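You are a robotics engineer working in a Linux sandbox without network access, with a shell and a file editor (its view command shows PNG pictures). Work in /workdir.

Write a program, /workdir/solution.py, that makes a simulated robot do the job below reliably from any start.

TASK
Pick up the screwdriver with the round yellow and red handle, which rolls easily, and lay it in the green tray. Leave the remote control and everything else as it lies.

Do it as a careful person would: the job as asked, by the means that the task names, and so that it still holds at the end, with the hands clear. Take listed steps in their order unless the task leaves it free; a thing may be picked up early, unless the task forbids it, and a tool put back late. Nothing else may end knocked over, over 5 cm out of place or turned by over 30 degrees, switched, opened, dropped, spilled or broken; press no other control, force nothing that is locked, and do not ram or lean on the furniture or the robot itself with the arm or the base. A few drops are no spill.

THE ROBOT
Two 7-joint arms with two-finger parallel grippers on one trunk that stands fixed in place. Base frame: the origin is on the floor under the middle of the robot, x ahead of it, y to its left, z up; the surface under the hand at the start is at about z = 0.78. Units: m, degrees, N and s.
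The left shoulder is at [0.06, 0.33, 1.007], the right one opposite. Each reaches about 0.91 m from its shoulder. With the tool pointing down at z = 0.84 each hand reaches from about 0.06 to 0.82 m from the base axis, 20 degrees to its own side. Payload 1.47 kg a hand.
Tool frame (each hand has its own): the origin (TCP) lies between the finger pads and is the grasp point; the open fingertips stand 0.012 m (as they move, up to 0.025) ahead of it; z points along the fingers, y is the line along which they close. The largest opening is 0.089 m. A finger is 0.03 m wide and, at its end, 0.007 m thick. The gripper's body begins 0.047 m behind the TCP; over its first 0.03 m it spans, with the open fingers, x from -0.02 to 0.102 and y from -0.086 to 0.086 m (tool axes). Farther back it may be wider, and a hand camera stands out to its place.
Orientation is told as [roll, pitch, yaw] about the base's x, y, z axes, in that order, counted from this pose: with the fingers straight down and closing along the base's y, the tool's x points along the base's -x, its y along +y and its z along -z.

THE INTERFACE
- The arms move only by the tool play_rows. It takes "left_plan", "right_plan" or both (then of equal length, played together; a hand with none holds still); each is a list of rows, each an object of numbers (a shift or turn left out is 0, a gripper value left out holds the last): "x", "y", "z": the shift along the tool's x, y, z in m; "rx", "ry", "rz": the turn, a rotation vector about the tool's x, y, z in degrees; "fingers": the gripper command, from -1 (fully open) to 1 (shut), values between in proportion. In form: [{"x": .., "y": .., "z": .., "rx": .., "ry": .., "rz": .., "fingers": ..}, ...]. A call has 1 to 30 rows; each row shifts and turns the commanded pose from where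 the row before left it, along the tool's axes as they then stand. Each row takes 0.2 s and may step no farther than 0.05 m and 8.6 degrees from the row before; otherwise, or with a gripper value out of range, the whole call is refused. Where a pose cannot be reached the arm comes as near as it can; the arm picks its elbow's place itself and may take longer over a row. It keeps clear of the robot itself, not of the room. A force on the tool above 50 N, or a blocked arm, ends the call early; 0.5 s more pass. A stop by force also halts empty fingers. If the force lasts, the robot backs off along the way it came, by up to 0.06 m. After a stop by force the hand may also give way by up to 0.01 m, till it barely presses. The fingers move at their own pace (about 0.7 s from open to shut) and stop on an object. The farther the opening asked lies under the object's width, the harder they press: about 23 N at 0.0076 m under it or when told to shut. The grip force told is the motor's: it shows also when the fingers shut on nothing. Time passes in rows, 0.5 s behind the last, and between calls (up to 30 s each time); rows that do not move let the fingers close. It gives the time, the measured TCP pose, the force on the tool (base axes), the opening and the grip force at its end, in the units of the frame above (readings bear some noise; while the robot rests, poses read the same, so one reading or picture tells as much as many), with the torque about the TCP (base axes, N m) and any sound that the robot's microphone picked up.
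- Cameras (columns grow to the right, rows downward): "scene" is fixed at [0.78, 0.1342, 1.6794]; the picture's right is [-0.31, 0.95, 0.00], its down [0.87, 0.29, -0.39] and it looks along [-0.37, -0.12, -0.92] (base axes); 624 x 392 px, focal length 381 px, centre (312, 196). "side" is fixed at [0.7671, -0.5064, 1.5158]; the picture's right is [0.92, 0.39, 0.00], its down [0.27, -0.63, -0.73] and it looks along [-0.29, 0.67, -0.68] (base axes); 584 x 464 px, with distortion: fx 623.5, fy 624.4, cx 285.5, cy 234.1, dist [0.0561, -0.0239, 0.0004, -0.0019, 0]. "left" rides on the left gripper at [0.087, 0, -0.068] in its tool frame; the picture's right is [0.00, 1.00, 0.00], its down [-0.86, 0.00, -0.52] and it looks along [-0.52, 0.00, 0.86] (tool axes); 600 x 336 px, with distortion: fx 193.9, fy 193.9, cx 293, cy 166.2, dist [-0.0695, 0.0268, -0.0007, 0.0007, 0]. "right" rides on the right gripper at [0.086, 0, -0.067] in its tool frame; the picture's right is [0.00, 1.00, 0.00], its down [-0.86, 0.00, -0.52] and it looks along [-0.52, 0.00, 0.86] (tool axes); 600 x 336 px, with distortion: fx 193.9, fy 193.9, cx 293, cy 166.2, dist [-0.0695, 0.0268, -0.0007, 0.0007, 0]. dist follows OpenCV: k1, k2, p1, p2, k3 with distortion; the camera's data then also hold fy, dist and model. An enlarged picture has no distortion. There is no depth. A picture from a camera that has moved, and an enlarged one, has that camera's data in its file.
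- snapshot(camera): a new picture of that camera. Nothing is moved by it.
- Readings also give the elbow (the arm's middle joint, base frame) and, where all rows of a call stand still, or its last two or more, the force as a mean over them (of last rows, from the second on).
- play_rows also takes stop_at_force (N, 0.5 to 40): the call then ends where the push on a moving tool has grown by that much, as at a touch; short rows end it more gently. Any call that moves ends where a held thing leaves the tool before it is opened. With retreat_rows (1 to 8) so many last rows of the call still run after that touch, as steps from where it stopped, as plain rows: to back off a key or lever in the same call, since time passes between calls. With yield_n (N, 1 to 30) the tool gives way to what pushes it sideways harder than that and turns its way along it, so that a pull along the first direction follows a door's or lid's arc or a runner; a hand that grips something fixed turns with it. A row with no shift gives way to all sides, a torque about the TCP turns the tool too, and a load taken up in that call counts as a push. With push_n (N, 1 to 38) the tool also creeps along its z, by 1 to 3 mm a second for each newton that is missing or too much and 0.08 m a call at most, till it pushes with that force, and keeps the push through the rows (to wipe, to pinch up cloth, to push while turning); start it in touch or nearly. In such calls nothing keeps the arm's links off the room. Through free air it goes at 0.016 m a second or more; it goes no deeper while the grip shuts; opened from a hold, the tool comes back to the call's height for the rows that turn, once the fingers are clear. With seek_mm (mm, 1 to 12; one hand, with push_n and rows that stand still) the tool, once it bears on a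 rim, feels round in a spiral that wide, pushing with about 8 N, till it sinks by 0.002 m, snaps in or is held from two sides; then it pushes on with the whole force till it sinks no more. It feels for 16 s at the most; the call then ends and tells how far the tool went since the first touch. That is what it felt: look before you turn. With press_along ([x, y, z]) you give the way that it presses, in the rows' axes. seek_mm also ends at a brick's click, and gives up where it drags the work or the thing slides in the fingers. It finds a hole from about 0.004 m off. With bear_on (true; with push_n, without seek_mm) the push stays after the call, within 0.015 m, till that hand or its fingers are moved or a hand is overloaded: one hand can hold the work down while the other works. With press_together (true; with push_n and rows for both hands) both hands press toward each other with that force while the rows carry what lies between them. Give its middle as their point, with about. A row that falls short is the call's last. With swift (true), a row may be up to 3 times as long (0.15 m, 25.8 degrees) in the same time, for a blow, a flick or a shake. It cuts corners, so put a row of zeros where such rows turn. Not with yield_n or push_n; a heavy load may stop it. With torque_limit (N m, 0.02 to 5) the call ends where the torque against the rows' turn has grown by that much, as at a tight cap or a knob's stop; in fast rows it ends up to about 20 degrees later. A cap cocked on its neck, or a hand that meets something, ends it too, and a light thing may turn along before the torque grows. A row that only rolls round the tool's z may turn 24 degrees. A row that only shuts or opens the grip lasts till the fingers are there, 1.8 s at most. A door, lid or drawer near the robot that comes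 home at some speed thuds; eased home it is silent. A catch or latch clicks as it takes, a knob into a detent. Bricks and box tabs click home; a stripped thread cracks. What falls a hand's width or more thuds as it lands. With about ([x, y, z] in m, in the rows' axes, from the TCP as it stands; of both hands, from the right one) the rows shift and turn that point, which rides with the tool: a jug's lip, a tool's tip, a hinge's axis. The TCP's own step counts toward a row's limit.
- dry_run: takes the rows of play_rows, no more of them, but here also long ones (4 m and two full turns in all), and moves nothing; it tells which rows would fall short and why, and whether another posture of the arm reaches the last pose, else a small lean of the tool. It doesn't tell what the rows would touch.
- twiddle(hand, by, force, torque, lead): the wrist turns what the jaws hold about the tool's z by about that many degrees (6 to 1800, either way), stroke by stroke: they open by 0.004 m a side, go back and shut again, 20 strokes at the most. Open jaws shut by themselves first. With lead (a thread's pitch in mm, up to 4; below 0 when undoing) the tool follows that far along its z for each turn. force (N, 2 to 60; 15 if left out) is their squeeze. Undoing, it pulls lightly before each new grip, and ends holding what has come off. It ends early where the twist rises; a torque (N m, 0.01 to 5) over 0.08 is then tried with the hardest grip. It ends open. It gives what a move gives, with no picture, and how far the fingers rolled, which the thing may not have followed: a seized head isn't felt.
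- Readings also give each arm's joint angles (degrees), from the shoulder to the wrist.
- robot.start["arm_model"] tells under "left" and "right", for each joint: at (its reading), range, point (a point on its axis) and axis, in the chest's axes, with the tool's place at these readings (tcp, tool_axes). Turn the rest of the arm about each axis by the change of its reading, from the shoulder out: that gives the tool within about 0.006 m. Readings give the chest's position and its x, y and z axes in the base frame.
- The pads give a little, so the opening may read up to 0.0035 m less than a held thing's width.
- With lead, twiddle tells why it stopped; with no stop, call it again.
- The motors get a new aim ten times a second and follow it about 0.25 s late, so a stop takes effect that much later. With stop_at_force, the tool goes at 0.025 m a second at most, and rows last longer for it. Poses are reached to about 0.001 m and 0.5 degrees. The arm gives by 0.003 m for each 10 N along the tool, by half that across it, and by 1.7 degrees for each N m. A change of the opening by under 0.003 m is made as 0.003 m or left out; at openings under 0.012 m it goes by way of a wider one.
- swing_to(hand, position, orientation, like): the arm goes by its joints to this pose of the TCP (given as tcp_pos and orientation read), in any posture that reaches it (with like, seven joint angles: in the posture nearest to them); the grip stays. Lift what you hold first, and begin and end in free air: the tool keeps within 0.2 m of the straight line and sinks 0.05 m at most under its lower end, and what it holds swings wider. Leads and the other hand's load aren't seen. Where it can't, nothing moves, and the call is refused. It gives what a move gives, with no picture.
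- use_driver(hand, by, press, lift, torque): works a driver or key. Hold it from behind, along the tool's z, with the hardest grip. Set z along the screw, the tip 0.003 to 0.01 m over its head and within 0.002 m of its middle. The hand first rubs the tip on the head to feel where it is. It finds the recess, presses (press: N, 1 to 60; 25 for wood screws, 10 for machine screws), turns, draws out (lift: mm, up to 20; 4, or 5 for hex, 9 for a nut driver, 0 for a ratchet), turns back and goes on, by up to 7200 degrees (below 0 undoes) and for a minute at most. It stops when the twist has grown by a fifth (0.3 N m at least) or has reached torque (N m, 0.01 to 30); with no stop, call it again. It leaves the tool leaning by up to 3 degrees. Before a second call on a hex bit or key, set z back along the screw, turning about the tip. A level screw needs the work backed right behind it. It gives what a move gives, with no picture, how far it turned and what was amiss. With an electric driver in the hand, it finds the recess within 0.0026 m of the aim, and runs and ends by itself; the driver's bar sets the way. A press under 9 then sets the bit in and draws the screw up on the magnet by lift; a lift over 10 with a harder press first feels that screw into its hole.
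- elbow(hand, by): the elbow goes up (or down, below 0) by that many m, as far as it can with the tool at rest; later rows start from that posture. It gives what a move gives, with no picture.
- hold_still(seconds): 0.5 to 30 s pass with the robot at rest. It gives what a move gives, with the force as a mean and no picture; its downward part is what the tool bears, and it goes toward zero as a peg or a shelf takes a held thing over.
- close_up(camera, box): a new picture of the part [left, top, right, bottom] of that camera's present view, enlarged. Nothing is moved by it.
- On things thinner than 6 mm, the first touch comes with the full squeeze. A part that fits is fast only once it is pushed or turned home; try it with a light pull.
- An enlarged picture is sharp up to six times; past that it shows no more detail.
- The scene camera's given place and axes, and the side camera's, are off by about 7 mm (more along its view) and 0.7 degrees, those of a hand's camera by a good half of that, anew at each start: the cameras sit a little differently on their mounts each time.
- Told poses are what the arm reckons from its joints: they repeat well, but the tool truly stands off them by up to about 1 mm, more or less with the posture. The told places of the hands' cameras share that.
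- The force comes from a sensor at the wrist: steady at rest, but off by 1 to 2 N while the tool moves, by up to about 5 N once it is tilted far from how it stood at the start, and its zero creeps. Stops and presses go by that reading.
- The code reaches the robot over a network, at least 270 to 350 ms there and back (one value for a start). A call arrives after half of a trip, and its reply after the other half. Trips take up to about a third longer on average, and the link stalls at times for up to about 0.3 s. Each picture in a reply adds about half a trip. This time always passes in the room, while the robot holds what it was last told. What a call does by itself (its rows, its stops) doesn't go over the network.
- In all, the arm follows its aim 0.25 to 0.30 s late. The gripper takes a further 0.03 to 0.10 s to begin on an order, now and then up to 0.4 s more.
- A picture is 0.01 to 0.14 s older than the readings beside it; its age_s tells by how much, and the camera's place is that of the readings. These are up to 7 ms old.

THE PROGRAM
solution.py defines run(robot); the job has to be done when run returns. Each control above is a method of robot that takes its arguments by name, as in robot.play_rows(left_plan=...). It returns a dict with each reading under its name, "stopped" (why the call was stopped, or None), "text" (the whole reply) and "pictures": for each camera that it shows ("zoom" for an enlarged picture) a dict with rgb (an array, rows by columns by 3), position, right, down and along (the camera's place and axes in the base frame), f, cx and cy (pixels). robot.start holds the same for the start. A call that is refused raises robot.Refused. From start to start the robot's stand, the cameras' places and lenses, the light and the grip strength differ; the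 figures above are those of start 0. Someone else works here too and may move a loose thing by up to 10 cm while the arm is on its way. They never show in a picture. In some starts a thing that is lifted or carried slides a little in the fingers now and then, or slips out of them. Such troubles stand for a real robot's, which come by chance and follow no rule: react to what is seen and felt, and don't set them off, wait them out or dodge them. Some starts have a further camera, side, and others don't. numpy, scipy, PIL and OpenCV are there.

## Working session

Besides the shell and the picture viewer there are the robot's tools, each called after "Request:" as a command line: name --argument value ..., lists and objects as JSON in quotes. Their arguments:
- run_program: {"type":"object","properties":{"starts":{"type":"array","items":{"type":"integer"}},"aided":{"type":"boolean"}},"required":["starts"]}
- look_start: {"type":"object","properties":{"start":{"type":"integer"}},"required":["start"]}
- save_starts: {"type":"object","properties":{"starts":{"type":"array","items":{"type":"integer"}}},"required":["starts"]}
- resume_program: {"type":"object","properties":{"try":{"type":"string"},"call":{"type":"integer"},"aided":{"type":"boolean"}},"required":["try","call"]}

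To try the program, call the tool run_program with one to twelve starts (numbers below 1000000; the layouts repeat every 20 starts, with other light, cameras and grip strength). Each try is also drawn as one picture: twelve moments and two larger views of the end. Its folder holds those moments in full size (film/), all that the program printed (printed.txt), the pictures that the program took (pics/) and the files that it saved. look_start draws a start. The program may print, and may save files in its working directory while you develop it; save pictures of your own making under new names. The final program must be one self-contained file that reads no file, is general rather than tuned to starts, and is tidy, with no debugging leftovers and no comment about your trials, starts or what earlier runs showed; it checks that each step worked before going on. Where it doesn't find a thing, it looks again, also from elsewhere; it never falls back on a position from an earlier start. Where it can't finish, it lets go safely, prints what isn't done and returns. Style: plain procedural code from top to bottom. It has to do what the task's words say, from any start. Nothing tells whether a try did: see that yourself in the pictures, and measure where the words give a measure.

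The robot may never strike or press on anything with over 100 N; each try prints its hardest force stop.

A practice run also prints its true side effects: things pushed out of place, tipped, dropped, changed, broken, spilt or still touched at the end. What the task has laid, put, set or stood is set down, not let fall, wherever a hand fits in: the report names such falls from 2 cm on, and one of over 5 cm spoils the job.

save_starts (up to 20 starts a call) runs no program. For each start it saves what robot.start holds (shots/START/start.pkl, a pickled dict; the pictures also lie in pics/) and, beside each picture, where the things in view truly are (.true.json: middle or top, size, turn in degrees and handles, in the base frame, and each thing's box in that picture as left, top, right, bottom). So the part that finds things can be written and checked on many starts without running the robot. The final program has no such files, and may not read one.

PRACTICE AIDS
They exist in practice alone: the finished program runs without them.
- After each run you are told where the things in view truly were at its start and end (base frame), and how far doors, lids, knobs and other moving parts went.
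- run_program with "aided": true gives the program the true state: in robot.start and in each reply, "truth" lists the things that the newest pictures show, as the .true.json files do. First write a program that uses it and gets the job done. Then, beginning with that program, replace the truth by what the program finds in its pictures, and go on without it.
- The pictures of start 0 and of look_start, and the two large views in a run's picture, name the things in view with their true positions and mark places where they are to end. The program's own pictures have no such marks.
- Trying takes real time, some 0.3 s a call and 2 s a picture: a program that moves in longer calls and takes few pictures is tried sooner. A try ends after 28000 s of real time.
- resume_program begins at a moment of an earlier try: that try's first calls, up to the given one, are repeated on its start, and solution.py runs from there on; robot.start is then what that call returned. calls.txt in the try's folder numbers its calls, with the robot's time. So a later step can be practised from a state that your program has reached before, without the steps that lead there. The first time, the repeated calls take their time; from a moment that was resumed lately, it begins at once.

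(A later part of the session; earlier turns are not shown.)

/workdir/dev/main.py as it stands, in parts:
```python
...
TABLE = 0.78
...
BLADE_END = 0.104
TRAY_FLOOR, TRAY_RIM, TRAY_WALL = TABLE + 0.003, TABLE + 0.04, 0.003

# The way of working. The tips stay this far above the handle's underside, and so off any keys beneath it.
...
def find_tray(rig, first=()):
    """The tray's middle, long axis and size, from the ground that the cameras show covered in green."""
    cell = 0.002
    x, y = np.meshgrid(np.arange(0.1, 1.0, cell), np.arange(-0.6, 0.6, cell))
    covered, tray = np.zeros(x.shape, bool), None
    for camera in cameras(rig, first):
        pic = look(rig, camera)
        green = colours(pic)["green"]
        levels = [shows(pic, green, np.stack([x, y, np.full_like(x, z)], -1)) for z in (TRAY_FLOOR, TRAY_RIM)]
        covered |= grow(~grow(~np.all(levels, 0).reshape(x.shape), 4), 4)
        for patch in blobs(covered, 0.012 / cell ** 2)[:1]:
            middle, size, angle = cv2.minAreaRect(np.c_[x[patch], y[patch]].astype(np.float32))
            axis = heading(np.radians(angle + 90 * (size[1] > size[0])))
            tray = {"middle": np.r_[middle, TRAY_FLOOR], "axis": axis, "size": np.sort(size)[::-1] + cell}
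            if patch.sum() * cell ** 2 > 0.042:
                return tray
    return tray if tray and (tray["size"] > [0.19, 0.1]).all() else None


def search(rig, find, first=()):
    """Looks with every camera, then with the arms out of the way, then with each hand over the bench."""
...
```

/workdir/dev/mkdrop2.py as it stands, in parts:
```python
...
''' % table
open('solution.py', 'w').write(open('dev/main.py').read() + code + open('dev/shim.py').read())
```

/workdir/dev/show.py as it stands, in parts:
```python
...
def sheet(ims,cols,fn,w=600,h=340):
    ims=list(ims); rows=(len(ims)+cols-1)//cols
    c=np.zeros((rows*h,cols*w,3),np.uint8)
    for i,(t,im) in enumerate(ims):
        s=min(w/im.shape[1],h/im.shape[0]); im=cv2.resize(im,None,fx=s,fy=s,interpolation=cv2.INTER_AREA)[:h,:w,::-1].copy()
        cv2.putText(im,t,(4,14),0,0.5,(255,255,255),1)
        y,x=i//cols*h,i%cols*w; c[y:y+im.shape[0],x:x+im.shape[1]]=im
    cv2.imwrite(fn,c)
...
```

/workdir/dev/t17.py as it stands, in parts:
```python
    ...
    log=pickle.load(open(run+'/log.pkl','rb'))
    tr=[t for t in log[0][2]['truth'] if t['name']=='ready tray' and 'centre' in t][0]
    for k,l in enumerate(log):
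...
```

```bash
cd /workdir && python - <<'E'
import re
s=open('dev/t17.py').read()
s=s.replace("if t['name']=='ready tray' and 'centre' in t][0]","if 'tray' in t['name'] and 'centre' in t and 'size' in t and abs(max(t['size'])-0.26)<0.005][0]")
open('dev/t17.py','w').write(s)
E
python dev/t17.py || python - <<'E'
import pickle,glob
for run in sorted(glob.glob('/workdir/runs/01[012]*')):
    log=pickle.load(open(run+'/log.pkl','rb'))
    print(run,[ (t['name'],t.get('size')) for t in log[0][2]['truth'] if 'tray' in t['name']])
E
```

```text
/workdir/runs/010_start4 [('ready tray', [0.188, 0.248]), ('ready tray', [0.2, 0.26, 0.04])]
/workdir/runs/010_start5 [('ready tray', [0.188, 0.248]), ('ready tray', [0.2, 0.26, 0.04])]
/workdir/runs/010_start6 [('ready tray', [0.188, 0.248]), ('ready tray', [0.2, 0.26, 0.04])]
/workdir/runs/011_start10 [('ready tray', [0.188, 0.248]), ('ready tray', [0.2, 0.26, 0.04])]
/workdir/runs/011_start11 [('ready tray', [0.188, 0.248]), ('ready tray', [0.2, 0.26, 0.04])]
/workdir/runs/011_start12 [('ready tray', [0.188, 0.248]), ('ready tray', [0.2, 0.26, 0.04])]
/workdir/runs/011_start13 [('ready tray', [0.188, 0.248]), ('ready tray', [0.2, 0.26, 0.04])]
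/workdir/runs/011_start14 [('ready tray', [0.188, 0.248]), ('ready tray', [0.2, 0.26, 0.04])]
/workdir/runs/011_start8 [('ready tray', [0.188, 0.248]), ('ready tray', [0.2, 0.26, 0.04])]
/workdir/runs/011_start9 [('ready tray', [0.188, 0.248]), ('ready tray', [0.2, 0.26, 0.04])]
/workdir/runs/012_start11 [('ready tray', [0.188, 0.248]), ('ready tray', [0.2, 0.26, 0.04])]
/workdir/runs/012_start15 [('ready tray', [0.188, 0.248]), ('ready tray', [0.2, 0.26, 0.04])]
/workdir/runs/012_start16 [('ready tray', [0.188, 0.248]), ('ready tray', [0.2, 0.26, 0.04])]
/workdir/runs/012_start17 [('ready tray', [0.188, 0.248])]
/workdir/runs/012_start18 [('ready tray', [0.188, 0.248]), ('ready tray', [0.2, 0.26, 0.04])]
/workdir/runs/012_start19 [('ready tray', [0.188, 0.248]), ('ready tray', [0.2, 0.26, 0.04])]
/workdir/runs/012_start9 [('ready tray', [0.188, 0.248]), ('ready tray', [0.2, 0.26, 0.04])]Traceback (most recent call last):
  File "/workdir/dev/t17.py", line 17, in <module>
    tr=[t for t in log[0][2]['truth'] if 'tray' in t['name'] and 'centre' in t and 'size' in t and abs(max(t['size'])-0.26)<0.005][0]
       ~~~~~~~~~~~~~~~~~~~~~~~~~~~~~~~~~~~~~~~~~~~~~~~~~~~~~~~~~~~~~~~~~~~~~~~~~~~~~~~~~~~~~~~~~~~~~~~~~~~~~~~~~~~~~~~~~~~~~~~~~~~^^^
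IndexError: list index out of range
```

```bash
cd /workdir && python - <<'E'
s=open('dev/t17.py').read()
s=s.replace("tr=[t for t in log[0][2]['truth'] if 'tray' in t['name'] and 'centre' in t and 'size' in t and abs(max(t['size'])-0.26)<0.005][0]",
"tr=[t for l in log for t in l[2].get('truth',[]) if t['name']=='ready tray' and 'centre' in t and len(t['size'])==3][0]")
open('dev/t17.py','w').write(s)
E
python dev/t17.py
```

```text
survey ('left', 'right') 72
    012_start19 right 0 area 0.0378 hull 0.0429 [4. 1.] [260. 198.] 0.0
    011_start9 left 0 area 0.0426 hull 0.0456 [-2.  0.] [250. 194.] 0.0
    011_start9 left 0 area 0.0431 hull 0.0462 [-2. -1.] [252. 194.] 0.0
    010_start6 left 0 area 0.0471 hull 0.0469 [-3.  1.] [251. 193.] 0.8
    012_start9 left 0 area 0.0477 hull 0.0474 [-1. -2.] [250. 196.] 0.0
    010_start4 right 0 area 0.0456 hull 0.0484 [-4.  0.] [254. 198.] 0.0
    011_start11 right 0 area 0.0462 hull 0.0487 [ 0. -3.] [260. 198.] 0.0
    011_start11 right 0 area 0.0461 hull 0.0491 [-1. -3.] [261. 201.] 89.3
    011_start8 right 0 area 0.0468 hull 0.0495 [-7. -3.] [260. 200.] 0.0
    011_start8 right 0 area 0.0508 hull 0.0506 [-9. -2.] [262. 200.] 0.0
    010_start5 right 0 area 0.0482 hull 0.0518 [-1.  5.] [264. 204.] 0.0
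survey ('scene',) 5
    012_start19 scene 1 area 0.0330 hull 0.0419 [ 8. -3.] [265. 204.] 89.4
    012_start19 scene 1 area 0.0368 hull 0.0445 [ 9. -3.] [265. 203.] 89.5
    012_start19 scene 1 area 0.0373 hull 0.0450 [ 8. -3.] [265. 204.] 89.5
    012_start19 scene 1 area 0.0375 hull 0.0453 [ 9. -3.] [264. 204.] 0.0
    012_start19 scene 1 area 0.0375 hull 0.0457 [ 9. -3.] [264. 204.] 0.0
other ('left', 'right') 104
    011_start13 right 0 area 0.0134 hull 0.0132 [ 33. -59.] [136. 128.] 0.0
    010_start6 left 0 area 0.0245 hull 0.0241 [56.  4.] [246. 102.] 0.0
    010_start6 left 1 area 0.0263 hull 0.0359 [-3. -2.] [206. 184.] 0.0
    012_start17 right 0 area 0.0306 hull 0.0398 [ -6. -14.] [214. 194.] 0.0
    010_start6 right 0 area 0.0332 hull 0.0423 [-8. -0.] [254. 198.] 0.0
    012_start18 right 0 area 0.0413 hull 0.0447 [-4. -9.] [236. 194.] 0.0
    012_start9 left 0 area 0.0408 hull 0.0459 [-2. -1.] [248. 194.] 0.0
    012_start17 right 0 area 0.0466 hull 0.0463 [-4.  1.] [256. 198.] 0.0
    012_start15 right 0 area 0.0469 hull 0.0468 [ 2. -0.] [254. 198.] 0.0
    012_start15 right 0 area 0.0443 hull 0.0490 [ 0. -1.] [256. 198.] 0.0
    011_start11 right 0 area 0.0513 hull 0.0508 [ 0. -2.] [258. 202.] 0.0
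other ('scene',) 39
    010_start6 scene 1 area 0.0134 hull 0.0135 [ -1. -81.] [200.  76.] 0.0
    010_start6 scene 1 area 0.0139 hull 0.0147 [ -1. -79.] [200.  80.] 0.0
    010_start5 scene 1 area 0.0187 hull 0.0342 [-17.  -7.] [262. 164.] 89.1
    012_start15 scene 2 area 0.0259 hull 0.0351 [28.  1.] [264. 158.] 0.0
    011_start12 scene 2 area 0.0335 hull 0.0458 [-6. -0.] [262. 202.] 0.0
    011_start13 scene 2 area 0.0353 hull 0.0478 [-3.  2.] [262. 194.] 0.7
    011_start13 scene 1 area 0.0501 hull 0.0500 [-5.  2.] [262. 200.] 0.7
    012_start17 scene 0 area 0.0507 hull 0.0505 [12. -4.] [262. 199.] 1.0
    010_start5 scene 0 area 0.0485 hull 0.0510 [ 2. -7.] [260. 202.] 0.0
    010_start6 scene 0 area 0.0516 hull 0.0513 [-2. 13.] [264. 202.] 0.0
    012_start18 scene 0 area 0.0517 hull 0.0517 [-11. -11.] [265. 203.] 89.5
    010_start4 scene 0 area 0.0527 hull 0.0523 [-5. -1.] [264. 204.] 0.0
    011_start9 scene 0 area 0.0532 hull 0.0531 [-2. -6.] [266. 206.] 0.0
other ('side',) 10
    010_start6 side 2 area 0.0474 hull 0.0484 [1. 4.] [254. 200.] 0.0
    010_start6 side 2 area 0.0476 hull 0.0486 [1. 4.] [254. 200.] 0.0
    010_start6 side 2 area 0.0478 hull 0.0487 [1. 4.] [254. 200.] 0.0
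    010_start6 side 2 area 0.0480 hull 0.0489 [1. 4.] [254. 200.] 0.0
    010_start5 side 2 area 0.0488 hull 0.0503 [-10.  -0.] [262. 202.] 0.0
    012_start19 side 2 area 0.0486 hull 0.0522 [-18.  11.] [263. 206.] 89.2
    012_start19 side 2 area 0.0486 hull 0.0522 [-18.  11.] [264. 206.] 0.0
    012_start19 side 2 area 0.0485 hull 0.0523 [-18.  11.] [264. 206.] 0.0
    012_start19 side 2 area 0.0487 hull 0.0523 [-18.  11.] [264. 206.] 0.0
    012_start19 side 2 area 0.0486 hull 0.0524 [-18.  11.] [264. 206.] 0.0
[('010_start6', np.float64(0.0429), 0.0472, array([-4.,  1.]), array([252., 194.])), ('010_start6', np.float64(0.0437), 0.0469, array([-4.,  2.]), array([250., 194.])), ('010_start6', np.float64(0.0439), 0.0468, array([-4.,  1.]), array([248., 194.])), ('010_start6', np.float64(0.0438), 0.0469, array([-4.,  2.]), array([250., 194.])), ('010_start6', np.float64(0.0439), 0.0469, array([-4.,  2.]), array([250., 194.])), ('010_start6', np.float64(0.0433), 0.0465, array([-4.,  1.]), array([252., 194.])), ('011_start12', np.float64(0.0403), 0.043, array([-2., 17.]), array([224., 198.])), ('011_start9', np.float64(0.0434), 0.0468, array([-2., -2.]), array([250., 194.])), ('011_start9', np.float64(0.0431), 0.0461, array([-2., -1.]), array([252., 194.])), ('011_start9', np.float64(0.0428), 0.0457, array([-2., -2.]), array([250., 194.])), ('011_start9', np.float64(0.0427), 0.0456, array([-2., -1.]), array([252., 194.])), ('011_start9', np.float64(0.0428), 0.0458, array([-2., -1.]), array([252., 194.])), ('011_start9', np.float64(0.0425), 0.0455, array([-2., -2.]), array([250., 194.])), ('011_start9', np.float64(0.0429), 0.0458, array([-2., -2.]), array([250., 194.])), ('011_start9', np.float64(0.0432), 0.0463, array([-2., -1.]), array([252., 194.])), ('011_start9', np.float64(0.0426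), 0.0456, array([-2.,  0.]), array([250., 194.])), ('011_start9', np.float64(0.0429), 0.046, array([-3., -1.]), array([252., 194.])), ('011_start9', np.float64(0.0431), 0.0462, array([-2., -1.]), array([252., 194.])), ('012_start18', np.float64(0.0436), 0.0469, array([-4.,  0.]), array([250., 194.])), ('012_start19', np.float64(0.0394), 0.0447, array([4., 1.]), array([259., 200.])), ('012_start19', np.float64(0.0378), 0.0429, array([4., 1.]), array([260., 198.])), ('012_start19', np.float64(0.0379), 0.0431, array([4., 1.]), array([260., 198.])), ('012_start19', np.float64(0.0379), 0.0432, array([5., 1.]), array([260., 200.])), ('012_start19', np.float64(0.0378), 0.043, array([4., 1.]), array([260., 198.])), ('012_start9', np.float64(0.0436), 0.047, array([-2., -1.]), array([252., 194.]))]
```

```bash
cd /workdir && python - <<'E'
s=open('dev/main.py').read()
s=s.replace("""TRAY_FLOOR, TRAY_RIM, TRAY_WALL = TABLE + 0.003, TABLE + 0.04, 0.003
""","""TRAY_SIZE = np.array([0.26, 0.2])
TRAY_FLOOR, TRAY_RIM, TRAY_WALL = TABLE + 0.003, TABLE + 0.04, 0.003
""")
s=s.replace("""            if patch.sum() * cell ** 2 > 0.042:
                return tray
    return tray if tray and (tray["size"] > [0.19, 0.1]).all() else None
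""","""            if (tray["size"] > 0.93 * TRAY_SIZE).all() and patch.sum() * cell ** 2 > 0.65 * TRAY_SIZE.prod():
                return tray
    return tray if tray and (tray["size"] > [0.75, 0.5] * TRAY_SIZE).all() else None
""")
open('dev/main.py','w').write(s)
E
cp dev/main.py solution.py; cat dev/main.py dev/shim.py > solution.py; python -c "import ast;ast.parse(open('/workdir/solution.py').read())"
```

```text
(no output)
```

Request:
run_program --starts '[100,101,102,103,104,105]'

```text
start 100: the program ran to its end; ended at 57 s after 43 calls; force stops 0; side effects: none; picture: runs/013_start100/film.png
truly, at the start (base frame, m): yellow and red screwdriver middle [0.688, 0.057, 0.808], turned -75.0 degrees; ready tray top [0.42, 0.0, 0.783], turned 0.0 degrees; remote control middle [0.708, 0.046, 0.788], turned -83.0 degrees; cell tester middle [0.605, 0.315, 0.794], turned -90.0 degrees; cell tester slider middle [0.623, 0.343, 0.807], slid to -0.0 (shut 0.0, open 0.004); ready tray middle [0.42, 0.0, 0.8], turned 0.0 degrees; heating plate dial middle [0.586, 0.423, 0.811], turned to 0.0 degrees (shut 0.0, open 270.0); mobile phone middle [0.597, -0.076, 0.784], turned 2.0 degrees; spare phone battery middle [0.6, -0.194, 0.782], turned -88.0 degrees; phone battery middle [0.646, 0.176, 0.786], turned -125.0 degrees; white corner bracket middle [0.595, 0.113, 0.781], turned -90.0 degrees; triple-a cell middle [0.678, 0.315, 0.789], turned -90.0 degrees; steel shield plate middle [0.667, 0.206, 0.78], turned -90.0 degrees; charger start key middle [0.573, -0.313, 0.797], slid to -0.0 (shut 0.0, open 0.002); opened phone middle [0.657, 0.169, 0.786], turned -125.0 degrees; triple-a cell middle [0.695, 0.315, 0.789], turned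 -90.0 degrees
truly, at the end (base frame, m): yellow and red screwdriver middle [0.421, -0.002, 0.794], turned -90.0 degrees; ready tray top [0.42, 0.0, 0.783], turned 0.0 degrees; remote control middle [0.708, 0.046, 0.788], turned -83.0 degrees; charger start key middle [0.573, -0.313, 0.797], slid to -0.0 (shut 0.0, open 0.002); heating plate dial middle [0.586, 0.423, 0.811], turned to 0.0 degrees (shut 0.0, open 270.0); cell tester slider middle [0.623, 0.343, 0.807], slid to -0.0 (shut 0.0, open 0.004); cell tester middle [0.605, 0.315, 0.794], turned -90.0 degrees; battery charger middle [0.635, -0.285, 0.799], turned -90.0 degrees; spare phone battery middle [0.6, -0.194, 0.782], turned -88.0 degrees; heating plate middle [0.66, 0.485, 0.815], turned -90.0 degrees; triple-a cell middle [0.678, 0.315, 0.789], turned -90.0 degrees; white corner bracket middle [0.595, 0.113, 0.781], turned -90.0 degrees; phone battery middle [0.646, 0.176, 0.786], turned -125.0 degrees; soldering iron lead middle [0.688, -0.376, 0.788]; soldering iron middle [0.724, -0.435, 0.821], turned 90.0 degrees; triple-a cell middle [0.695, 0.315, 0.789], turned -90.0 degrees
truly, parts that move: cell tester slider slides from 0 (shut) to 4 (open) mm: -0 at the start, -0 to -0 on the way, -0 at the end; heating plate dial turns from 0 (shut) to 270 (open) degrees: 0 at the start, 0 to 0 on the way, 0 at the end; charger start key slides from 0 (shut) to 2 (open) mm: -0 at the start, -0 to -0 on the way, -0 at the end; remote list key slides from 0 (shut) to 1 (open) mm: -0 at the start, -0 to -0 on the way, -0 at the end; remote last key slides from 0 (shut) to 1 (open) mm: -0 at the start, -0 to -0 on the way, -0 at the end; remote number zero key slides from 0 (shut) to 1 (open) mm: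 -0 at the start, -0 to -0 on the way, -0 at the end; remote number nine key slides from 0 (shut) to 1 (open) mm: -0 at the start, -0 to -0 on the way, -0 at the end; remote number eight key slides from 0 (shut) to 1 (open) mm: -0 at the start, -0 to -0 on the way, -0 at the end
survey_tray [ 0.421 -0.   ] [0.265 0.203]
calibrate_camera left [3.1 0.9 1.8]
fit_handle [0.6947 0.0286 0.8076] pitch -0.5
pick_up True z 0.826 w 0.0208
lay_in_tray True [0.4213, -0.0186, 0.8131] w 0.0208
The screwdriver lies in the tray.

start 101: the program ran to its end; ended at 59 s after 44 calls; force stops 0; side effects: none; picture: runs/013_start101/film.png
truly, at the start (base frame, m): yellow and red screwdriver middle [0.688, 0.007, 0.808], turned -75.0 degrees; ready tray top [0.42, -0.05, 0.783], turned 0.0 degrees; remote control middle [0.708, -0.004, 0.788], turned -83.0 degrees; ready tray middle [0.42, -0.05, 0.8], turned 0.0 degrees; mobile phone middle [0.597, -0.126, 0.784], turned 2.0 degrees; spare phone battery middle [0.6, -0.244, 0.782], turned -88.0 degrees; charger start key middle [0.573, -0.363, 0.797], slid to -0.0 (shut 0.0, open 0.002); remote last key middle [0.627, -0.03, 0.797], slid to -0.0 (shut 0.0, open 0.001); glue spreader middle [0.668, -0.161, 0.786], turned -88.0 degrees; remote number zero key middle [0.625, -0.014, 0.797], slid to -0.0 (shut 0.0, open 0.001); remote number nine key middle [0.638, -0.028, 0.797], slid to -0.0 (shut 0.0, open 0.001); battery charger middle [0.635, -0.335, 0.799], turned -90.0 degrees; remote list key middle [0.623, 0.002, 0.797], slid to -0.0 (shut 0.0, open 0.001); remote number eight key middle [0.636, -0.012, 0.797], slid to -0.0 (shut 0.0, open 0.001); remote number six key middle [0.649, -0.027,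 0.797], slid to -0.0 (shut 0.0, open 0.001); remote number seven key middle [0.634, 0.003, 0.797], slid to -0.0 (shut 0.0, open 0.001)
truly, at the end (base frame, m): yellow and red screwdriver middle [0.42, -0.048, 0.794], turned -90.0 degrees; ready tray top [0.42, -0.05, 0.783], turned 0.0 degrees; remote control middle [0.708, -0.004, 0.788], turned -83.0 degrees; heating plate dial middle [0.586, 0.373, 0.811], turned to 0.0 degrees (shut 0.0, open 270.0); charger start key middle [0.573, -0.363, 0.797], slid to -0.0 (shut 0.0, open 0.002); cell tester slider middle [0.623, 0.293, 0.807], slid to -0.0 (shut 0.0, open 0.004); cell tester middle [0.605, 0.265, 0.794], turned -90.0 degrees; spare phone battery middle [0.6, -0.244, 0.782], turned -88.0 degrees; battery charger middle [0.635, -0.335, 0.799], turned -90.0 degrees; heating plate middle [0.66, 0.435, 0.815], turned -90.0 degrees; ready tray middle [0.42, -0.05, 0.8], turned 0.0 degrees; mobile phone middle [0.597, -0.126, 0.784], turned 2.0 degrees; triple-a cell middle [0.678, 0.265, 0.789], turned -90.0 degrees; triple-a cell middle [0.695, 0.265, 0.789], turned -90.0 degrees; soldering iron lead middle [0.688, -0.426, 0.788]; cell dish middle [0.695, 0.265, 0.787], turned -90.0 degrees
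truly, parts that move: charger start key slides from 0 (shut) to 2 (open) mm: -0 at the start, -0 to -0 on the way, -0 at the end; remote last key slides from 0 (shut) to 1 (open) mm: -0 at the start, -0 to -0 on the way, -0 at the end; remote number zero key slides from 0 (shut) to 1 (open) mm: -0 at the start, -0 to -0 on the way, -0 at the end; remote number nine key slides from 0 (shut) to 1 (open) mm: -0 at the start, -0 to -0 on the way, -0 at the end; remote list key slides from 0 (shut) to 1 (open) mm: -0 at the start, -0 to -0 on the way, -0 at the end; remote number eight key slides from 0 (shut) to 1 (open) mm: -0 at the start, -0 to -0 on the way, -0 at the end; remote number six key slides from 0 (shut) to 1 (open) mm: -0 at the start, -0 to -0 on the way, -0 at the end; remote number seven key slides from 0 (shut) to 1 (open) mm: -0 at the start, -0 to -0 on the way, -0 at the end
survey_tray [ 0.421 -0.049] [0.26 0.2 ]
calibrate_camera right [-2.1 -0.   0.3]
fit_handle [ 0.6957 -0.0214  0.8074] pitch -0.5
pick_up True z 0.8254 w 0.0209
lay_in_tray True [0.4209, -0.0658, 0.8125] w 0.0209
The screwdriver lies in the tray.

start 102: the program ran to its end; ended at 54 s after 44 calls; force stops 0; side effects: none; picture: runs/013_start102/film.png
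truly, at the start (base frame, m): yellow and red screwdriver middle [0.638, 0.007, 0.808], turned -75.0 degrees; ready tray top [0.37, -0.05, 0.783], turned 0.0 degrees; remote control middle [0.658, -0.004, 0.788], turned -83.0 degrees; white corner bracket middle [0.545, 0.064, 0.781], turned -90.0 degrees; phone battery middle [0.596, 0.126, 0.786], turned -125.0 degrees; cell tester middle [0.555, 0.265, 0.794], turned -90.0 degrees; cell tester slider middle [0.573, 0.293, 0.807], slid to -0.0 (shut 0.0, open 0.004); opened phone middle [0.607, 0.119, 0.786], turned -125.0 degrees; remote list key middle [0.573, 0.002, 0.797], slid to -0.0 (shut 0.0, open 0.001); remote number seven key middle [0.584, 0.003, 0.797], slid to -0.0 (shut 0.0, open 0.001); steel shield plate middle [0.617, 0.156, 0.78], turned -90.0 degrees; remote number zero key middle [0.575, -0.014, 0.797], slid to -0.0 (shut 0.0, open 0.001); remote number four key middle [0.596, 0.005, 0.797], slid to -0.0 (shut 0.0, open 0.001); remote number eight key middle [0.586, -0.012, 0.797], slid to -0.0 (shut 0.0, open 0.001); ready tray middle [0.37, -0.05, 0.8], turned 0.0 degrees; remote number one key middle [0.607, 0.006, 0.797], slid to -0.0 (shut 0.0, open 0.001)
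truly, at the end (base frame, m): yellow and red screwdriver middle [0.368, -0.058, 0.794], turned -90.0 degrees; ready tray top [0.37, -0.05, 0.783], turned 0.0 degrees; remote control middle [0.658, -0.004, 0.788], turned -83.0 degrees; heating plate dial middle [0.536, 0.373, 0.811], turned to 0.0 degrees (shut 0.0, open 270.0); charger start key middle [0.523, -0.363, 0.797], slid to -0.0 (shut 0.0, open 0.002); cell tester slider middle [0.573, 0.293, 0.807], slid to -0.0 (shut 0.0, open 0.004); cell tester middle [0.555, 0.265, 0.794], turned -90.0 degrees; battery charger middle [0.585, -0.335, 0.799], turned -90.0 degrees; spare phone battery middle [0.55, -0.244, 0.782], turned -88.0 degrees; heating plate middle [0.61, 0.435, 0.815], turned -90.0 degrees; triple-a cell middle [0.628, 0.265, 0.789], turned -90.0 degrees; mobile phone middle [0.547, -0.126, 0.784], turned 2.0 degrees; triple-a cell middle [0.645, 0.265, 0.789], turned -90.0 degrees; soldering iron lead middle [0.638, -0.426, 0.788]; cell dish middle [0.645, 0.265, 0.787], turned -90.0 degrees; ready tray middle [0.37, -0.05, 0.8], turned 0.0 degrees
truly, parts that move: cell tester slider slides from 0 (shut) to 4 (open) mm: -0 at the start, -0 to -0 on the way, -0 at the end; remote list key slides from 0 (shut) to 1 (open) mm: -0 at the start, -0 to -0 on the way, -0 at the end; remote number seven key slides from 0 (shut) to 1 (open) mm: -0 at the start, -0 to -0 on the way, -0 at the end; remote number zero key slides from 0 (shut) to 1 (open) mm: -0 at the start, -0 to -0 on the way, -0 at the end; remote number four key slides from 0 (shut) to 1 (open) mm: -0 at the start, -0 to -0 on the way, -0 at the end; remote number eight key slides from 0 (shut) to 1 (open) mm: -0 at the start, -0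 to -0 on the way, -0 at the end; remote number one key slides from 0 (shut) to 1 (open) mm: -0 at the start, -0 to -0 on the way, -0 at the end; heating plate dial turns from 0 (shut) to 270 (open) degrees: 0 at the start, 0 to 0 on the way, 0 at the end
survey_tray [ 0.367 -0.057] [0.268 0.204]
calibrate_camera right [ 4.4 -6.4  1. ]
fit_handle [ 0.6463 -0.0202  0.8085] pitch -0.6
pick_up True z 0.8265 w 0.0208
lay_in_tray True [0.3677, -0.0735, 0.8188] w 0.0208
The screwdriver lies in the tray.

start 103: the program ran to its end; ended at 56 s after 43 calls; force stops 0; side effects: none; picture: runs/013_start103/film.png
truly, at the start (base frame, m): yellow and red screwdriver middle [0.688, 0.057, 0.808], turned -75.0 degrees; ready tray top [0.42, 0.0, 0.783], turned 0.0 degrees; remote control middle [0.708, 0.046, 0.788], turned -83.0 degrees; ready tray middle [0.42, 0.0, 0.8], turned 0.0 degrees; white corner bracket middle [0.595, 0.113, 0.781], turned -90.0 degrees; cell tester middle [0.605, 0.315, 0.794], turned -90.0 degrees; cell tester slider middle [0.623, 0.343, 0.807], slid to -0.0 (shut 0.0, open 0.004); phone battery middle [0.646, 0.176, 0.786], turned -125.0 degrees; heating plate dial middle [0.586, 0.423, 0.811], turned to 0.0 degrees (shut 0.0, open 270.0); remote list key middle [0.623, 0.052, 0.797], slid to -0.0 (shut 0.0, open 0.001); opened phone middle [0.657, 0.169, 0.786], turned -125.0 degrees; steel shield plate middle [0.667, 0.206, 0.78], turned -90.0 degrees; remote number seven key middle [0.634, 0.053, 0.797], slid to -0.0 (shut 0.0, open 0.001); remote number zero key middle [0.625, 0.036, 0.797], slid to -0.0 (shut 0.0, open 0.001); remote number four key middle [0.646, 0.055, 0.797], slid to -0.0 (shut 0.0, open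 0.001); remote number eight key middle [0.636, 0.038, 0.797], slid to -0.0 (shut 0.0, open 0.001)
truly, at the end (base frame, m): yellow and red screwdriver middle [0.423, -0.005, 0.794], turned -90.0 degrees; ready tray top [0.42, 0.0, 0.783], turned 0.0 degrees; remote control middle [0.708, 0.046, 0.788], turned -83.0 degrees; charger start key middle [0.573, -0.313, 0.797], slid to -0.0 (shut 0.0, open 0.002); heating plate dial middle [0.586, 0.423, 0.811], turned to 0.0 degrees (shut 0.0, open 270.0); cell tester slider middle [0.623, 0.343, 0.807], slid to -0.0 (shut 0.0, open 0.004); cell tester middle [0.605, 0.315, 0.794], turned -90.0 degrees; battery charger middle [0.635, -0.285, 0.799], turned -90.0 degrees; spare phone battery middle [0.6, -0.194, 0.782], turned -88.0 degrees; heating plate middle [0.66, 0.485, 0.815], turned -90.0 degrees; triple-a cell middle [0.678, 0.315, 0.789], turned -90.0 degrees; white corner bracket middle [0.595, 0.113, 0.781], turned -90.0 degrees; phone battery middle [0.646, 0.176, 0.786], turned -125.0 degrees; soldering iron lead middle [0.688, -0.376, 0.788]; soldering iron middle [0.724, -0.435, 0.821], turned 90.0 degrees; triple-a cell middle [0.695, 0.315, 0.789], turned -90.0 degrees
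truly, parts that move: cell tester slider slides from 0 (shut) to 4 (open) mm: -0 at the start, -0 to -0 on the way, -0 at the end; heating plate dial turns from 0 (shut) to 270 (open) degrees: 0 at the start, 0 to 0 on the way, 0 at the end; remote list key slides from 0 (shut) to 1 (open) mm: -0 at the start, -0 to -0 on the way, -0 at the end; remote number seven key slides from 0 (shut) to 1 (open) mm: -0 at the start, -0 to -0 on the way, -0 at the end; remote number zero key slides from 0 (shut) to 1 (open) mm: -0 at the start, -0 to -0 on the way, -0 at the end; remote number four key slides from 0 (shut) to 1 (open) mm: -0 at the start, -0 to -0 on the way, -0 at the end; remote number eight key slides from 0 (shut) to 1 (open) mm: -0 at the start, -0 to -0 on the way, -0 at the end; charger start key slides from 0 (shut) to 2 (open) mm: -0 at the start, -0 to -0 on the way, -0 at the end
survey_tray [ 0.422 -0.003] [0.26  0.198]
calibrate_camera left [ 0.5  2.6 -0.7]
fit_handle [0.6968 0.0286 0.8084] pitch -0.4
pick_up True z 0.8271 w 0.0207
lay_in_tray True [0.423, -0.022, 0.8139] w 0.0207
The screwdriver lies in the tray.

start 104: the program ran to its end; ended at 54 s after 43 calls; force stops 0; side effects: none; picture: runs/013_start104/film.png
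truly, at the start (base frame, m): yellow and red screwdriver middle [0.688, 0.007, 0.808], turned -75.0 degrees; ready tray top [0.42, -0.05, 0.783], turned 0.0 degrees; remote control middle [0.708, -0.004, 0.788], turned -83.0 degrees; spare phone battery middle [0.6, -0.244, 0.782], turned -88.0 degrees; charger start key middle [0.573, -0.363, 0.797], slid to -0.0 (shut 0.0, open 0.002); mobile phone middle [0.597, -0.126, 0.784], turned 2.0 degrees; battery charger middle [0.635, -0.335, 0.799], turned -90.0 degrees; ready tray middle [0.42, -0.05, 0.8], turned 0.0 degrees; glue spreader middle [0.668, -0.161, 0.786], turned -88.0 degrees; remote last key middle [0.627, -0.03, 0.797], slid to -0.0 (shut 0.0, open 0.001); remote number nine key middle [0.638, -0.028, 0.797], slid to -0.0 (shut 0.0, open 0.001); remote number zero key middle [0.625, -0.014, 0.797], slid to -0.0 (shut 0.0, open 0.001); remote number six key middle [0.649, -0.027, 0.797], slid to -0.0 (shut 0.0, open 0.001); remote number eight key middle [0.636, -0.012, 0.797], slid to -0.0 (shut 0.0, open 0.001); remote list key middle [0.623, 0.002, 0.797], slid to -0.0 (shut 0.0, open 0.001); remote number three key middle [0.66, -0.026, 0.797], slid to -0.0 (shut 0.0, open 0.001)
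truly, at the end (base frame, m): yellow and red screwdriver middle [0.421, -0.05, 0.794], turned -90.0 degrees; ready tray top [0.42, -0.05, 0.783], turned 0.0 degrees; remote control middle [0.708, -0.004, 0.788], turned -83.0 degrees; heating plate dial middle [0.586, 0.373, 0.811], turned to 0.0 degrees (shut 0.0, open 270.0); charger start key middle [0.573, -0.363, 0.797], slid to -0.0 (shut 0.0, open 0.002); cell tester slider middle [0.623, 0.293, 0.807], slid to -0.0 (shut 0.0, open 0.004); cell tester middle [0.605, 0.265, 0.794], turned -90.0 degrees; spare phone battery middle [0.6, -0.244, 0.782], turned -88.0 degrees; battery charger middle [0.635, -0.335, 0.799], turned -90.0 degrees; heating plate middle [0.66, 0.435, 0.815], turned -90.0 degrees; ready tray middle [0.42, -0.05, 0.8], turned 0.0 degrees; mobile phone middle [0.597, -0.126, 0.784], turned 2.0 degrees; triple-a cell middle [0.678, 0.265, 0.789], turned -90.0 degrees; triple-a cell middle [0.695, 0.265, 0.789], turned -90.0 degrees; soldering iron lead middle [0.688, -0.426, 0.788]; cell dish middle [0.695, 0.265, 0.787], turned -90.0 degrees
truly, parts that move: charger start key slides from 0 (shut) to 2 (open) mm: -0 at the start, -0 to -0 on the way, -0 at the end; remote last key slides from 0 (shut) to 1 (open) mm: -0 at the start, -0 to -0 on the way, -0 at the end; remote number nine key slides from 0 (shut) to 1 (open) mm: -0 at the start, -0 to -0 on the way, -0 at the end; remote number zero key slides from 0 (shut) to 1 (open) mm: -0 at the start, -0 to -0 on the way, -0 at the end; remote number six key slides from 0 (shut) to 1 (open) mm: -0 at the start, -0 to -0 on the way, -0 at the end; remote number eight key slides from 0 (shut) to 1 (open) mm: -0 at the start, -0 to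 -0 on the way, -0 at the end; remote list key slides from 0 (shut) to 1 (open) mm: -0 at the start, -0 to -0 on the way, -0 at the end; remote number three key slides from 0 (shut) to 1 (open) mm: -0 at the start, -0 to -0 on the way, -0 at the end
survey_tray [ 0.421 -0.05 ] [0.258 0.2  ]
calibrate_camera right [-1.3 -0.6 -4.3]
fit_handle [ 0.6953 -0.0203  0.8094] pitch 0.1
pick_up True z 0.8278 w 0.0208
lay_in_tray True [0.4207, -0.066, 0.8144] w 0.0208
The screwdriver lies in the tray.

start 105: the program ran to its end; ended at 53 s after 44 calls; force stops 0; side effects: none; picture: runs/013_start105/film.png
truly, at the start (base frame, m): yellow and red screwdriver middle [0.638, 0.007, 0.808], turned -75.0 degrees; ready tray top [0.37, -0.05, 0.783], turned 0.0 degrees; remote control middle [0.658, -0.004, 0.788], turned -83.0 degrees; white corner bracket middle [0.545, 0.064, 0.781], turned -90.0 degrees; cell tester middle [0.555, 0.265, 0.794], turned -90.0 degrees; cell tester slider middle [0.573, 0.293, 0.807], slid to -0.0 (shut 0.0, open 0.004); phone battery middle [0.596, 0.126, 0.786], turned -125.0 degrees; opened phone middle [0.607, 0.119, 0.786], turned -125.0 degrees; steel shield plate middle [0.617, 0.156, 0.78], turned -90.0 degrees; remote list key middle [0.573, 0.002, 0.797], slid to -0.0 (shut 0.0, open 0.001); remote number seven key middle [0.584, 0.003, 0.797], slid to -0.0 (shut 0.0, open 0.001); heating plate dial middle [0.536, 0.373, 0.811], turned to 0.0 degrees (shut 0.0, open 270.0); remote number zero key middle [0.575, -0.014, 0.797], slid to -0.0 (shut 0.0, open 0.001); remote number four key middle [0.596, 0.005, 0.797], slid to -0.0 (shut 0.0, open 0.001); triple-a cell middle [0.628, 0.265, 0.789], turned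 -90.0 degrees; mobile phone middle [0.547, -0.126, 0.784], turned 2.0 degrees
truly, at the end (base frame, m): yellow and red screwdriver middle [0.374, -0.043, 0.794], turned -90.0 degrees; ready tray top [0.37, -0.05, 0.783], turned 0.0 degrees; remote control middle [0.658, -0.004, 0.788], turned -83.0 degrees; heating plate dial middle [0.536, 0.373, 0.811], turned to 0.0 degrees (shut 0.0, open 270.0); charger start key middle [0.523, -0.363, 0.797], slid to -0.0 (shut 0.0, open 0.002); cell tester slider middle [0.573, 0.293, 0.807], slid to -0.0 (shut 0.0, open 0.004); cell tester middle [0.555, 0.265, 0.794], turned -90.0 degrees; battery charger middle [0.585, -0.335, 0.799], turned -90.0 degrees; spare phone battery middle [0.55, -0.244, 0.782], turned -88.0 degrees; heating plate middle [0.61, 0.435, 0.815], turned -90.0 degrees; triple-a cell middle [0.628, 0.265, 0.789], turned -90.0 degrees; mobile phone middle [0.547, -0.126, 0.784], turned 2.0 degrees; triple-a cell middle [0.645, 0.265, 0.789], turned -90.0 degrees; soldering iron lead middle [0.638, -0.426, 0.788]; cell dish middle [0.645, 0.265, 0.787], turned -90.0 degrees; ready tray middle [0.37, -0.05, 0.8], turned 0.0 degrees
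truly, parts that move: cell tester slider slides from 0 (shut) to 4 (open) mm: -0 at the start, -0 to -0 on the way, -0 at the end; remote list key slides from 0 (shut) to 1 (open) mm: -0 at the start, -0 to -0 on the way, -0 at the end; remote number seven key slides from 0 (shut) to 1 (open) mm: -0 at the start, -0 to -0 on the way, -0 at the end; heating plate dial turns from 0 (shut) to 270 (open) degrees: 0 at the start, 0 to 0 on the way, 0 at the end; remote number zero key slides from 0 (shut) to 1 (open) mm: -0 at the start, -0 to -0 on the way, -0 at the end; remote number four key slides from 0 (shut) to 1 (open) mm: -0 at the start, -0 to -0 on the way, -0 at the end; charger start key slides from 0 (shut) to 2 (open) mm: -0 at the start, -0 to -0 on the way, -0 at the end; remote last key slides from 0 (shut) to 1 (open) mm: -0 at the start, -0 to -0 on the way, -0 at the end
survey_tray [ 0.373 -0.043] [0.272 0.212]
calibrate_camera right [-3.2  3.2 15.1]
fit_handle [ 0.6451 -0.0206  0.8074] pitch -0.0
pick_up True z 0.8257 w 0.0208
lay_in_tray True [0.3736, -0.0596, 0.8126] w 0.0208
The screwdriver lies in the tray.
```

```bash
cd /workdir; python - <<'E'
import pickle, sys, numpy as np
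sys.path.insert(0,'dev'); import show
for run in ('013_start102','013_start105'):
    log=pickle.load(open('runs/%s/log.pkl'%run,'rb'))
    k=[i for i,l in enumerate(log) if l[0]=='fn:pick_up'][0]
    print(run)
    for l in log[k-3:k+14]:
        r=l[2]
        if l[0]=='play_rows': print('  ',r['time_s'],r['right_tcp_pos'],r['right_orientation'],r['right_force'],r['right_moment'],r['right_width'],r['right_grasp_force'],(r['stopped'] or '')[:50])
        else: print('  ',l[0],l[1])
ims=[]
for run in ('013_start102','013_start105'):
    log=pickle.load(open('runs/%s/log.pkl'%run,'rb'))
    k=[i for i,l in enumerate(log) if l[0]=='fn:pick_up'][0]
    P=[(l[1].get('camera'),list(l[2]['pictures'].values())[0]['rgb']) for l in log[k-2:] if l[0] in('snapshot','close_up')]
    print([p[0] for p in P])
    ims+=P[:6]+[('',np.zeros((10,10,3),np.uint8))]*(6-len(P[:6]))
show.sheet(ims,3,'dev/v.png',560,315)
E
```

```text
013_start102
   31.9 [0.6426, -0.008, 0.8263] [-0.1, -0.7, -74.9] [0.3, -0.2, -0.1] [0.03, 0.04, 0.0] 0.038 0.1 
   snapshot {'camera': 'right'}
   33.6 [0.643, -0.0083, 0.8265] [0.2, -0.8, -74.9] [0.3, 0.1, 0.3] [-0.07, 0.03, -0.01] 0.0208 21.1 
   fn:pick_up {}
   35.0 [0.6422, -0.0093, 0.8607] [0.3, -0.3, -74.9] [0.7, 0.1, -0.6] [-0.03, 0.12, -0.01] 0.0208 20.5 
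   38.2 [0.367, -0.0737, 0.8614] [0.0, 0.1, -89.6] [0.2, 0.1, -0.7] [-0.02, 0.03, -0.01] 0.0208 21.0 
   snapshot {'camera': 'right'}
   snapshot {'camera': 'left'}
   fn:find_tray {}
   41.8 [0.3675, -0.0739, 0.8215] [0.0, 0.1, -89.6] [0.1, 0.1, -0.5] [-0.01, 0.01, 0.01] 0.0208 21.0 
   43.3 [0.3677, -0.0735, 0.8188] [0.0, 0.1, -89.6] [0.3, 0.5, 0.1] [-0.09, 0.07, 0.01] 0.0208 20.6 stopped in row 4 (right hand): the force on the to
   fn:lay_in_tray {}
   44.6 [0.3677, -0.0736, 0.8187] [0.0, 0.1, -89.6] [0.6, 0.1, -0.2] [-0.02, 0.1, 0.0] 0.038 0.1 
   46.2 [0.3669, -0.0741, 0.8538] [0.1, 0.1, -89.6] [0.2, 0.2, -0.5] [-0.05, 0.06, 0.0] 0.038 0.1 
   47.9 [0.3664, -0.0741, 0.9604] [0.1, 0.1, -89.6] [0.6, -0.2, -0.6] [0.01, 0.1, -0.01] 0.038 0.1 
   snapshot {'camera': 'right'}
   close_up {'camera': 'right', 'box': [271, 84, 311, 190]}
013_start105
   31.1 [0.6418, -0.0083, 0.826] [0.4, 0.3, -74.9] [0.2, -0.2, 0.1] [0.03, 0.02, -0.01] 0.0381 0.0 
   snapshot {'camera': 'right'}
   32.7 [0.642, -0.0086, 0.8257] [0.4, 0.3, -74.9] [0.2, -0.1, 0.1] [0.03, 0.01, -0.01] 0.0208 28.0 
   fn:pick_up {}
   34.2 [0.6419, -0.0084, 0.8613] [0.4, 0.3, -74.9] [0.0, 0.0, -0.5] [0.0, 0.01, 0.0] 0.0208 27.9 
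   37.3 [0.3729, -0.0605, 0.8604] [0.4, 0.0, -89.5] [0.4, -0.1, -0.2] [0.01, 0.07, 0.0] 0.0208 28.2 
   snapshot {'camera': 'right'}
   snapshot {'camera': 'left'}
   fn:find_tray {}
   40.7 [0.373, -0.0604, 0.8222] [0.3, 0.0, -89.5] [0.1, -0.1, -0.6] [0.02, 0.01, 0.0] 0.0208 28.1 
   43.0 [0.3736, -0.0596, 0.8126] [0.3, 0.2, -89.6] [0.2, -0.2, 0.0] [0.06, 0.0, -0.01] 0.0208 27.6 stopped in row 8 (right hand): the force on the to
   fn:lay_in_tray {}
   44.3 [0.3735, -0.0596, 0.8125] [0.3, 0.2, -89.6] [0.1, -0.2, 0.0] [0.05, 0.01, -0.01] 0.0376 0.1 
   45.9 [0.3734, -0.0608, 0.8479] [0.4, 0.2, -89.6] [0.0, -0.1, -0.1] [0.01, 0.0, -0.01] 0.0376 0.0 
   47.6 [0.3729, -0.0605, 0.9591] [0.0, -0.1, -89.6] [0.2, -0.2, 0.0] [0.04, 0.02, -0.01] 0.0376 0.1 
   snapshot {'camera': 'right'}
   close_up {'camera': 'right', 'box': [274, 66, 317, 182]}
['right', 'right', 'left', 'right', 'right', 'right', 'scene']
['right', 'right', 'left', 'right', 'right', 'right', 'scene']
```

View /workdir/dev/v.png

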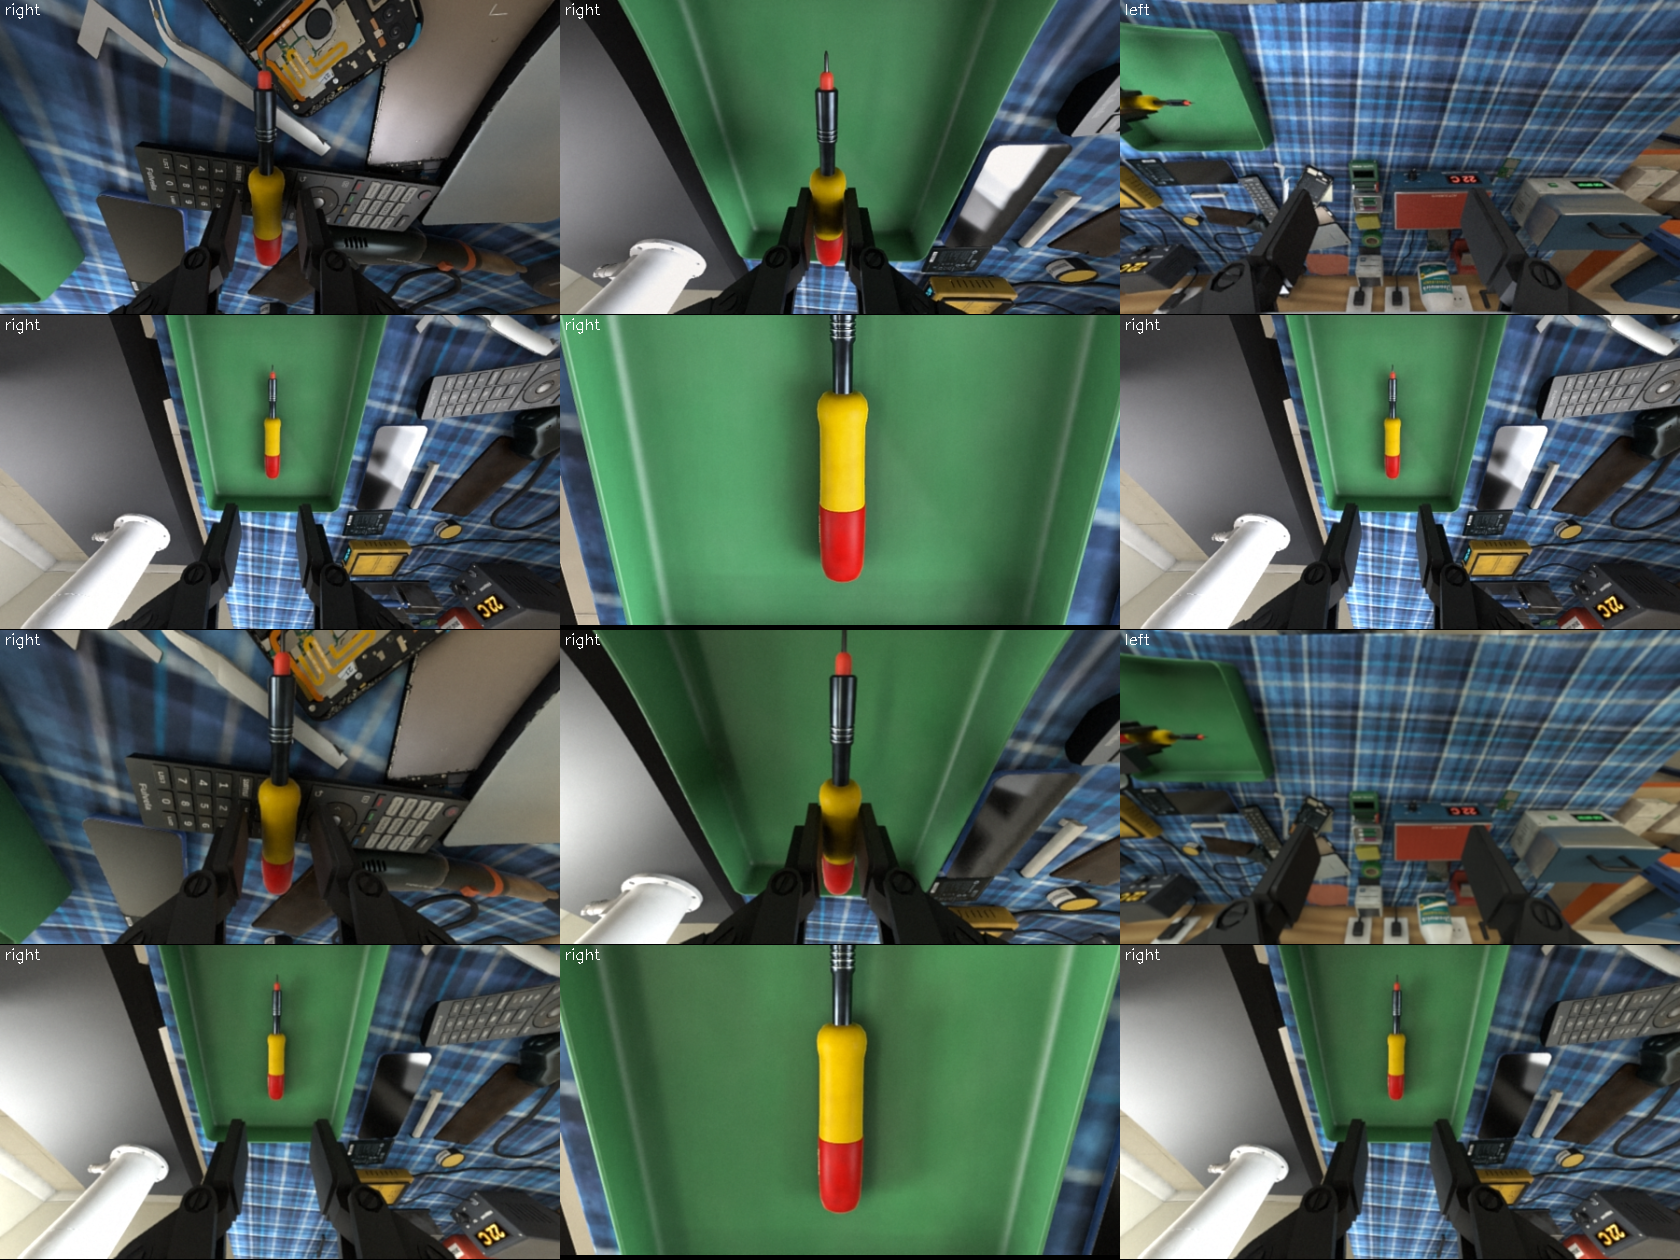

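```bash
cd /workdir && cat > dev/t18.py <<'E'
import pickle, sys, glob, numpy as np, cv2
sys.path.insert(0,'dev'); import show, main as m
log=pickle.load(open('runs/013_start102/log.pkl','rb'))
k=[i for i,l in enumerate(log) if l[0]=='fn:pick_up'][0]
P=[list(l[2]['pictures'].values())[0] for l in log[k-2:] if l[0] in('snapshot','close_up')]
ims=[cv2.resize(p['rgb'][30:300,230:340],None,fx=3.5,fy=3.5,interpolation=cv2.INTER_CUBIC) for p in P[:2]]
l=P[2]['rgb'][70:150,0:110]; l=cv2.resize(l,None,fx=8,fy=8,interpolation=cv2.INTER_CUBIC)
c=np.zeros((945,385*2+880,3),np.uint8); c[:,:385]=ims[0]; c[:,385:770]=ims[1]; c[:640,770:]=l
cv2.imwrite('dev/v.png',c[...,::-1])
for run in sorted(glob.glob('runs/00[3-6]*')+glob.glob('runs/013*')):
    try: t=open(run+'/printed.txt').read()
    except: continue
    import re
    a=re.search(r'pick_up True z ([\d.]+)',t); b=re.search(r'lay_in_tray True \[[^,]*,[^,]*, ([\d.]+)\]',t)
    if a and b: print(run[5:],round(1000*(float(b[1])-float(a[1])+0.0135),1),end='; ')
E
python dev/t18.py
```

```text
004_start5 0.2; 004_start6 0.7; 004_start7 0.1; 004_start8 1.0; 004_start9 1.3; 005_start10 3.4; 005_start11 0.0; 005_start12 2.2; 005_start13 3.3; 005_start14 1.0; 005_start15 0.6; 005_start16 0.2; 005_start23 1.0; 006_start24 1.0; 006_start25 2.9; 006_start26 0.7; 006_start27 0.2; 006_start28 -0.7; 006_start29 0.3; 006_start30 -0.1; 006_start31 0.7; 013_start100 0.6; 013_start101 0.6; 013_start102 5.8; 013_start103 0.3; 013_start104 0.1; 013_start105 0.4; 
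```

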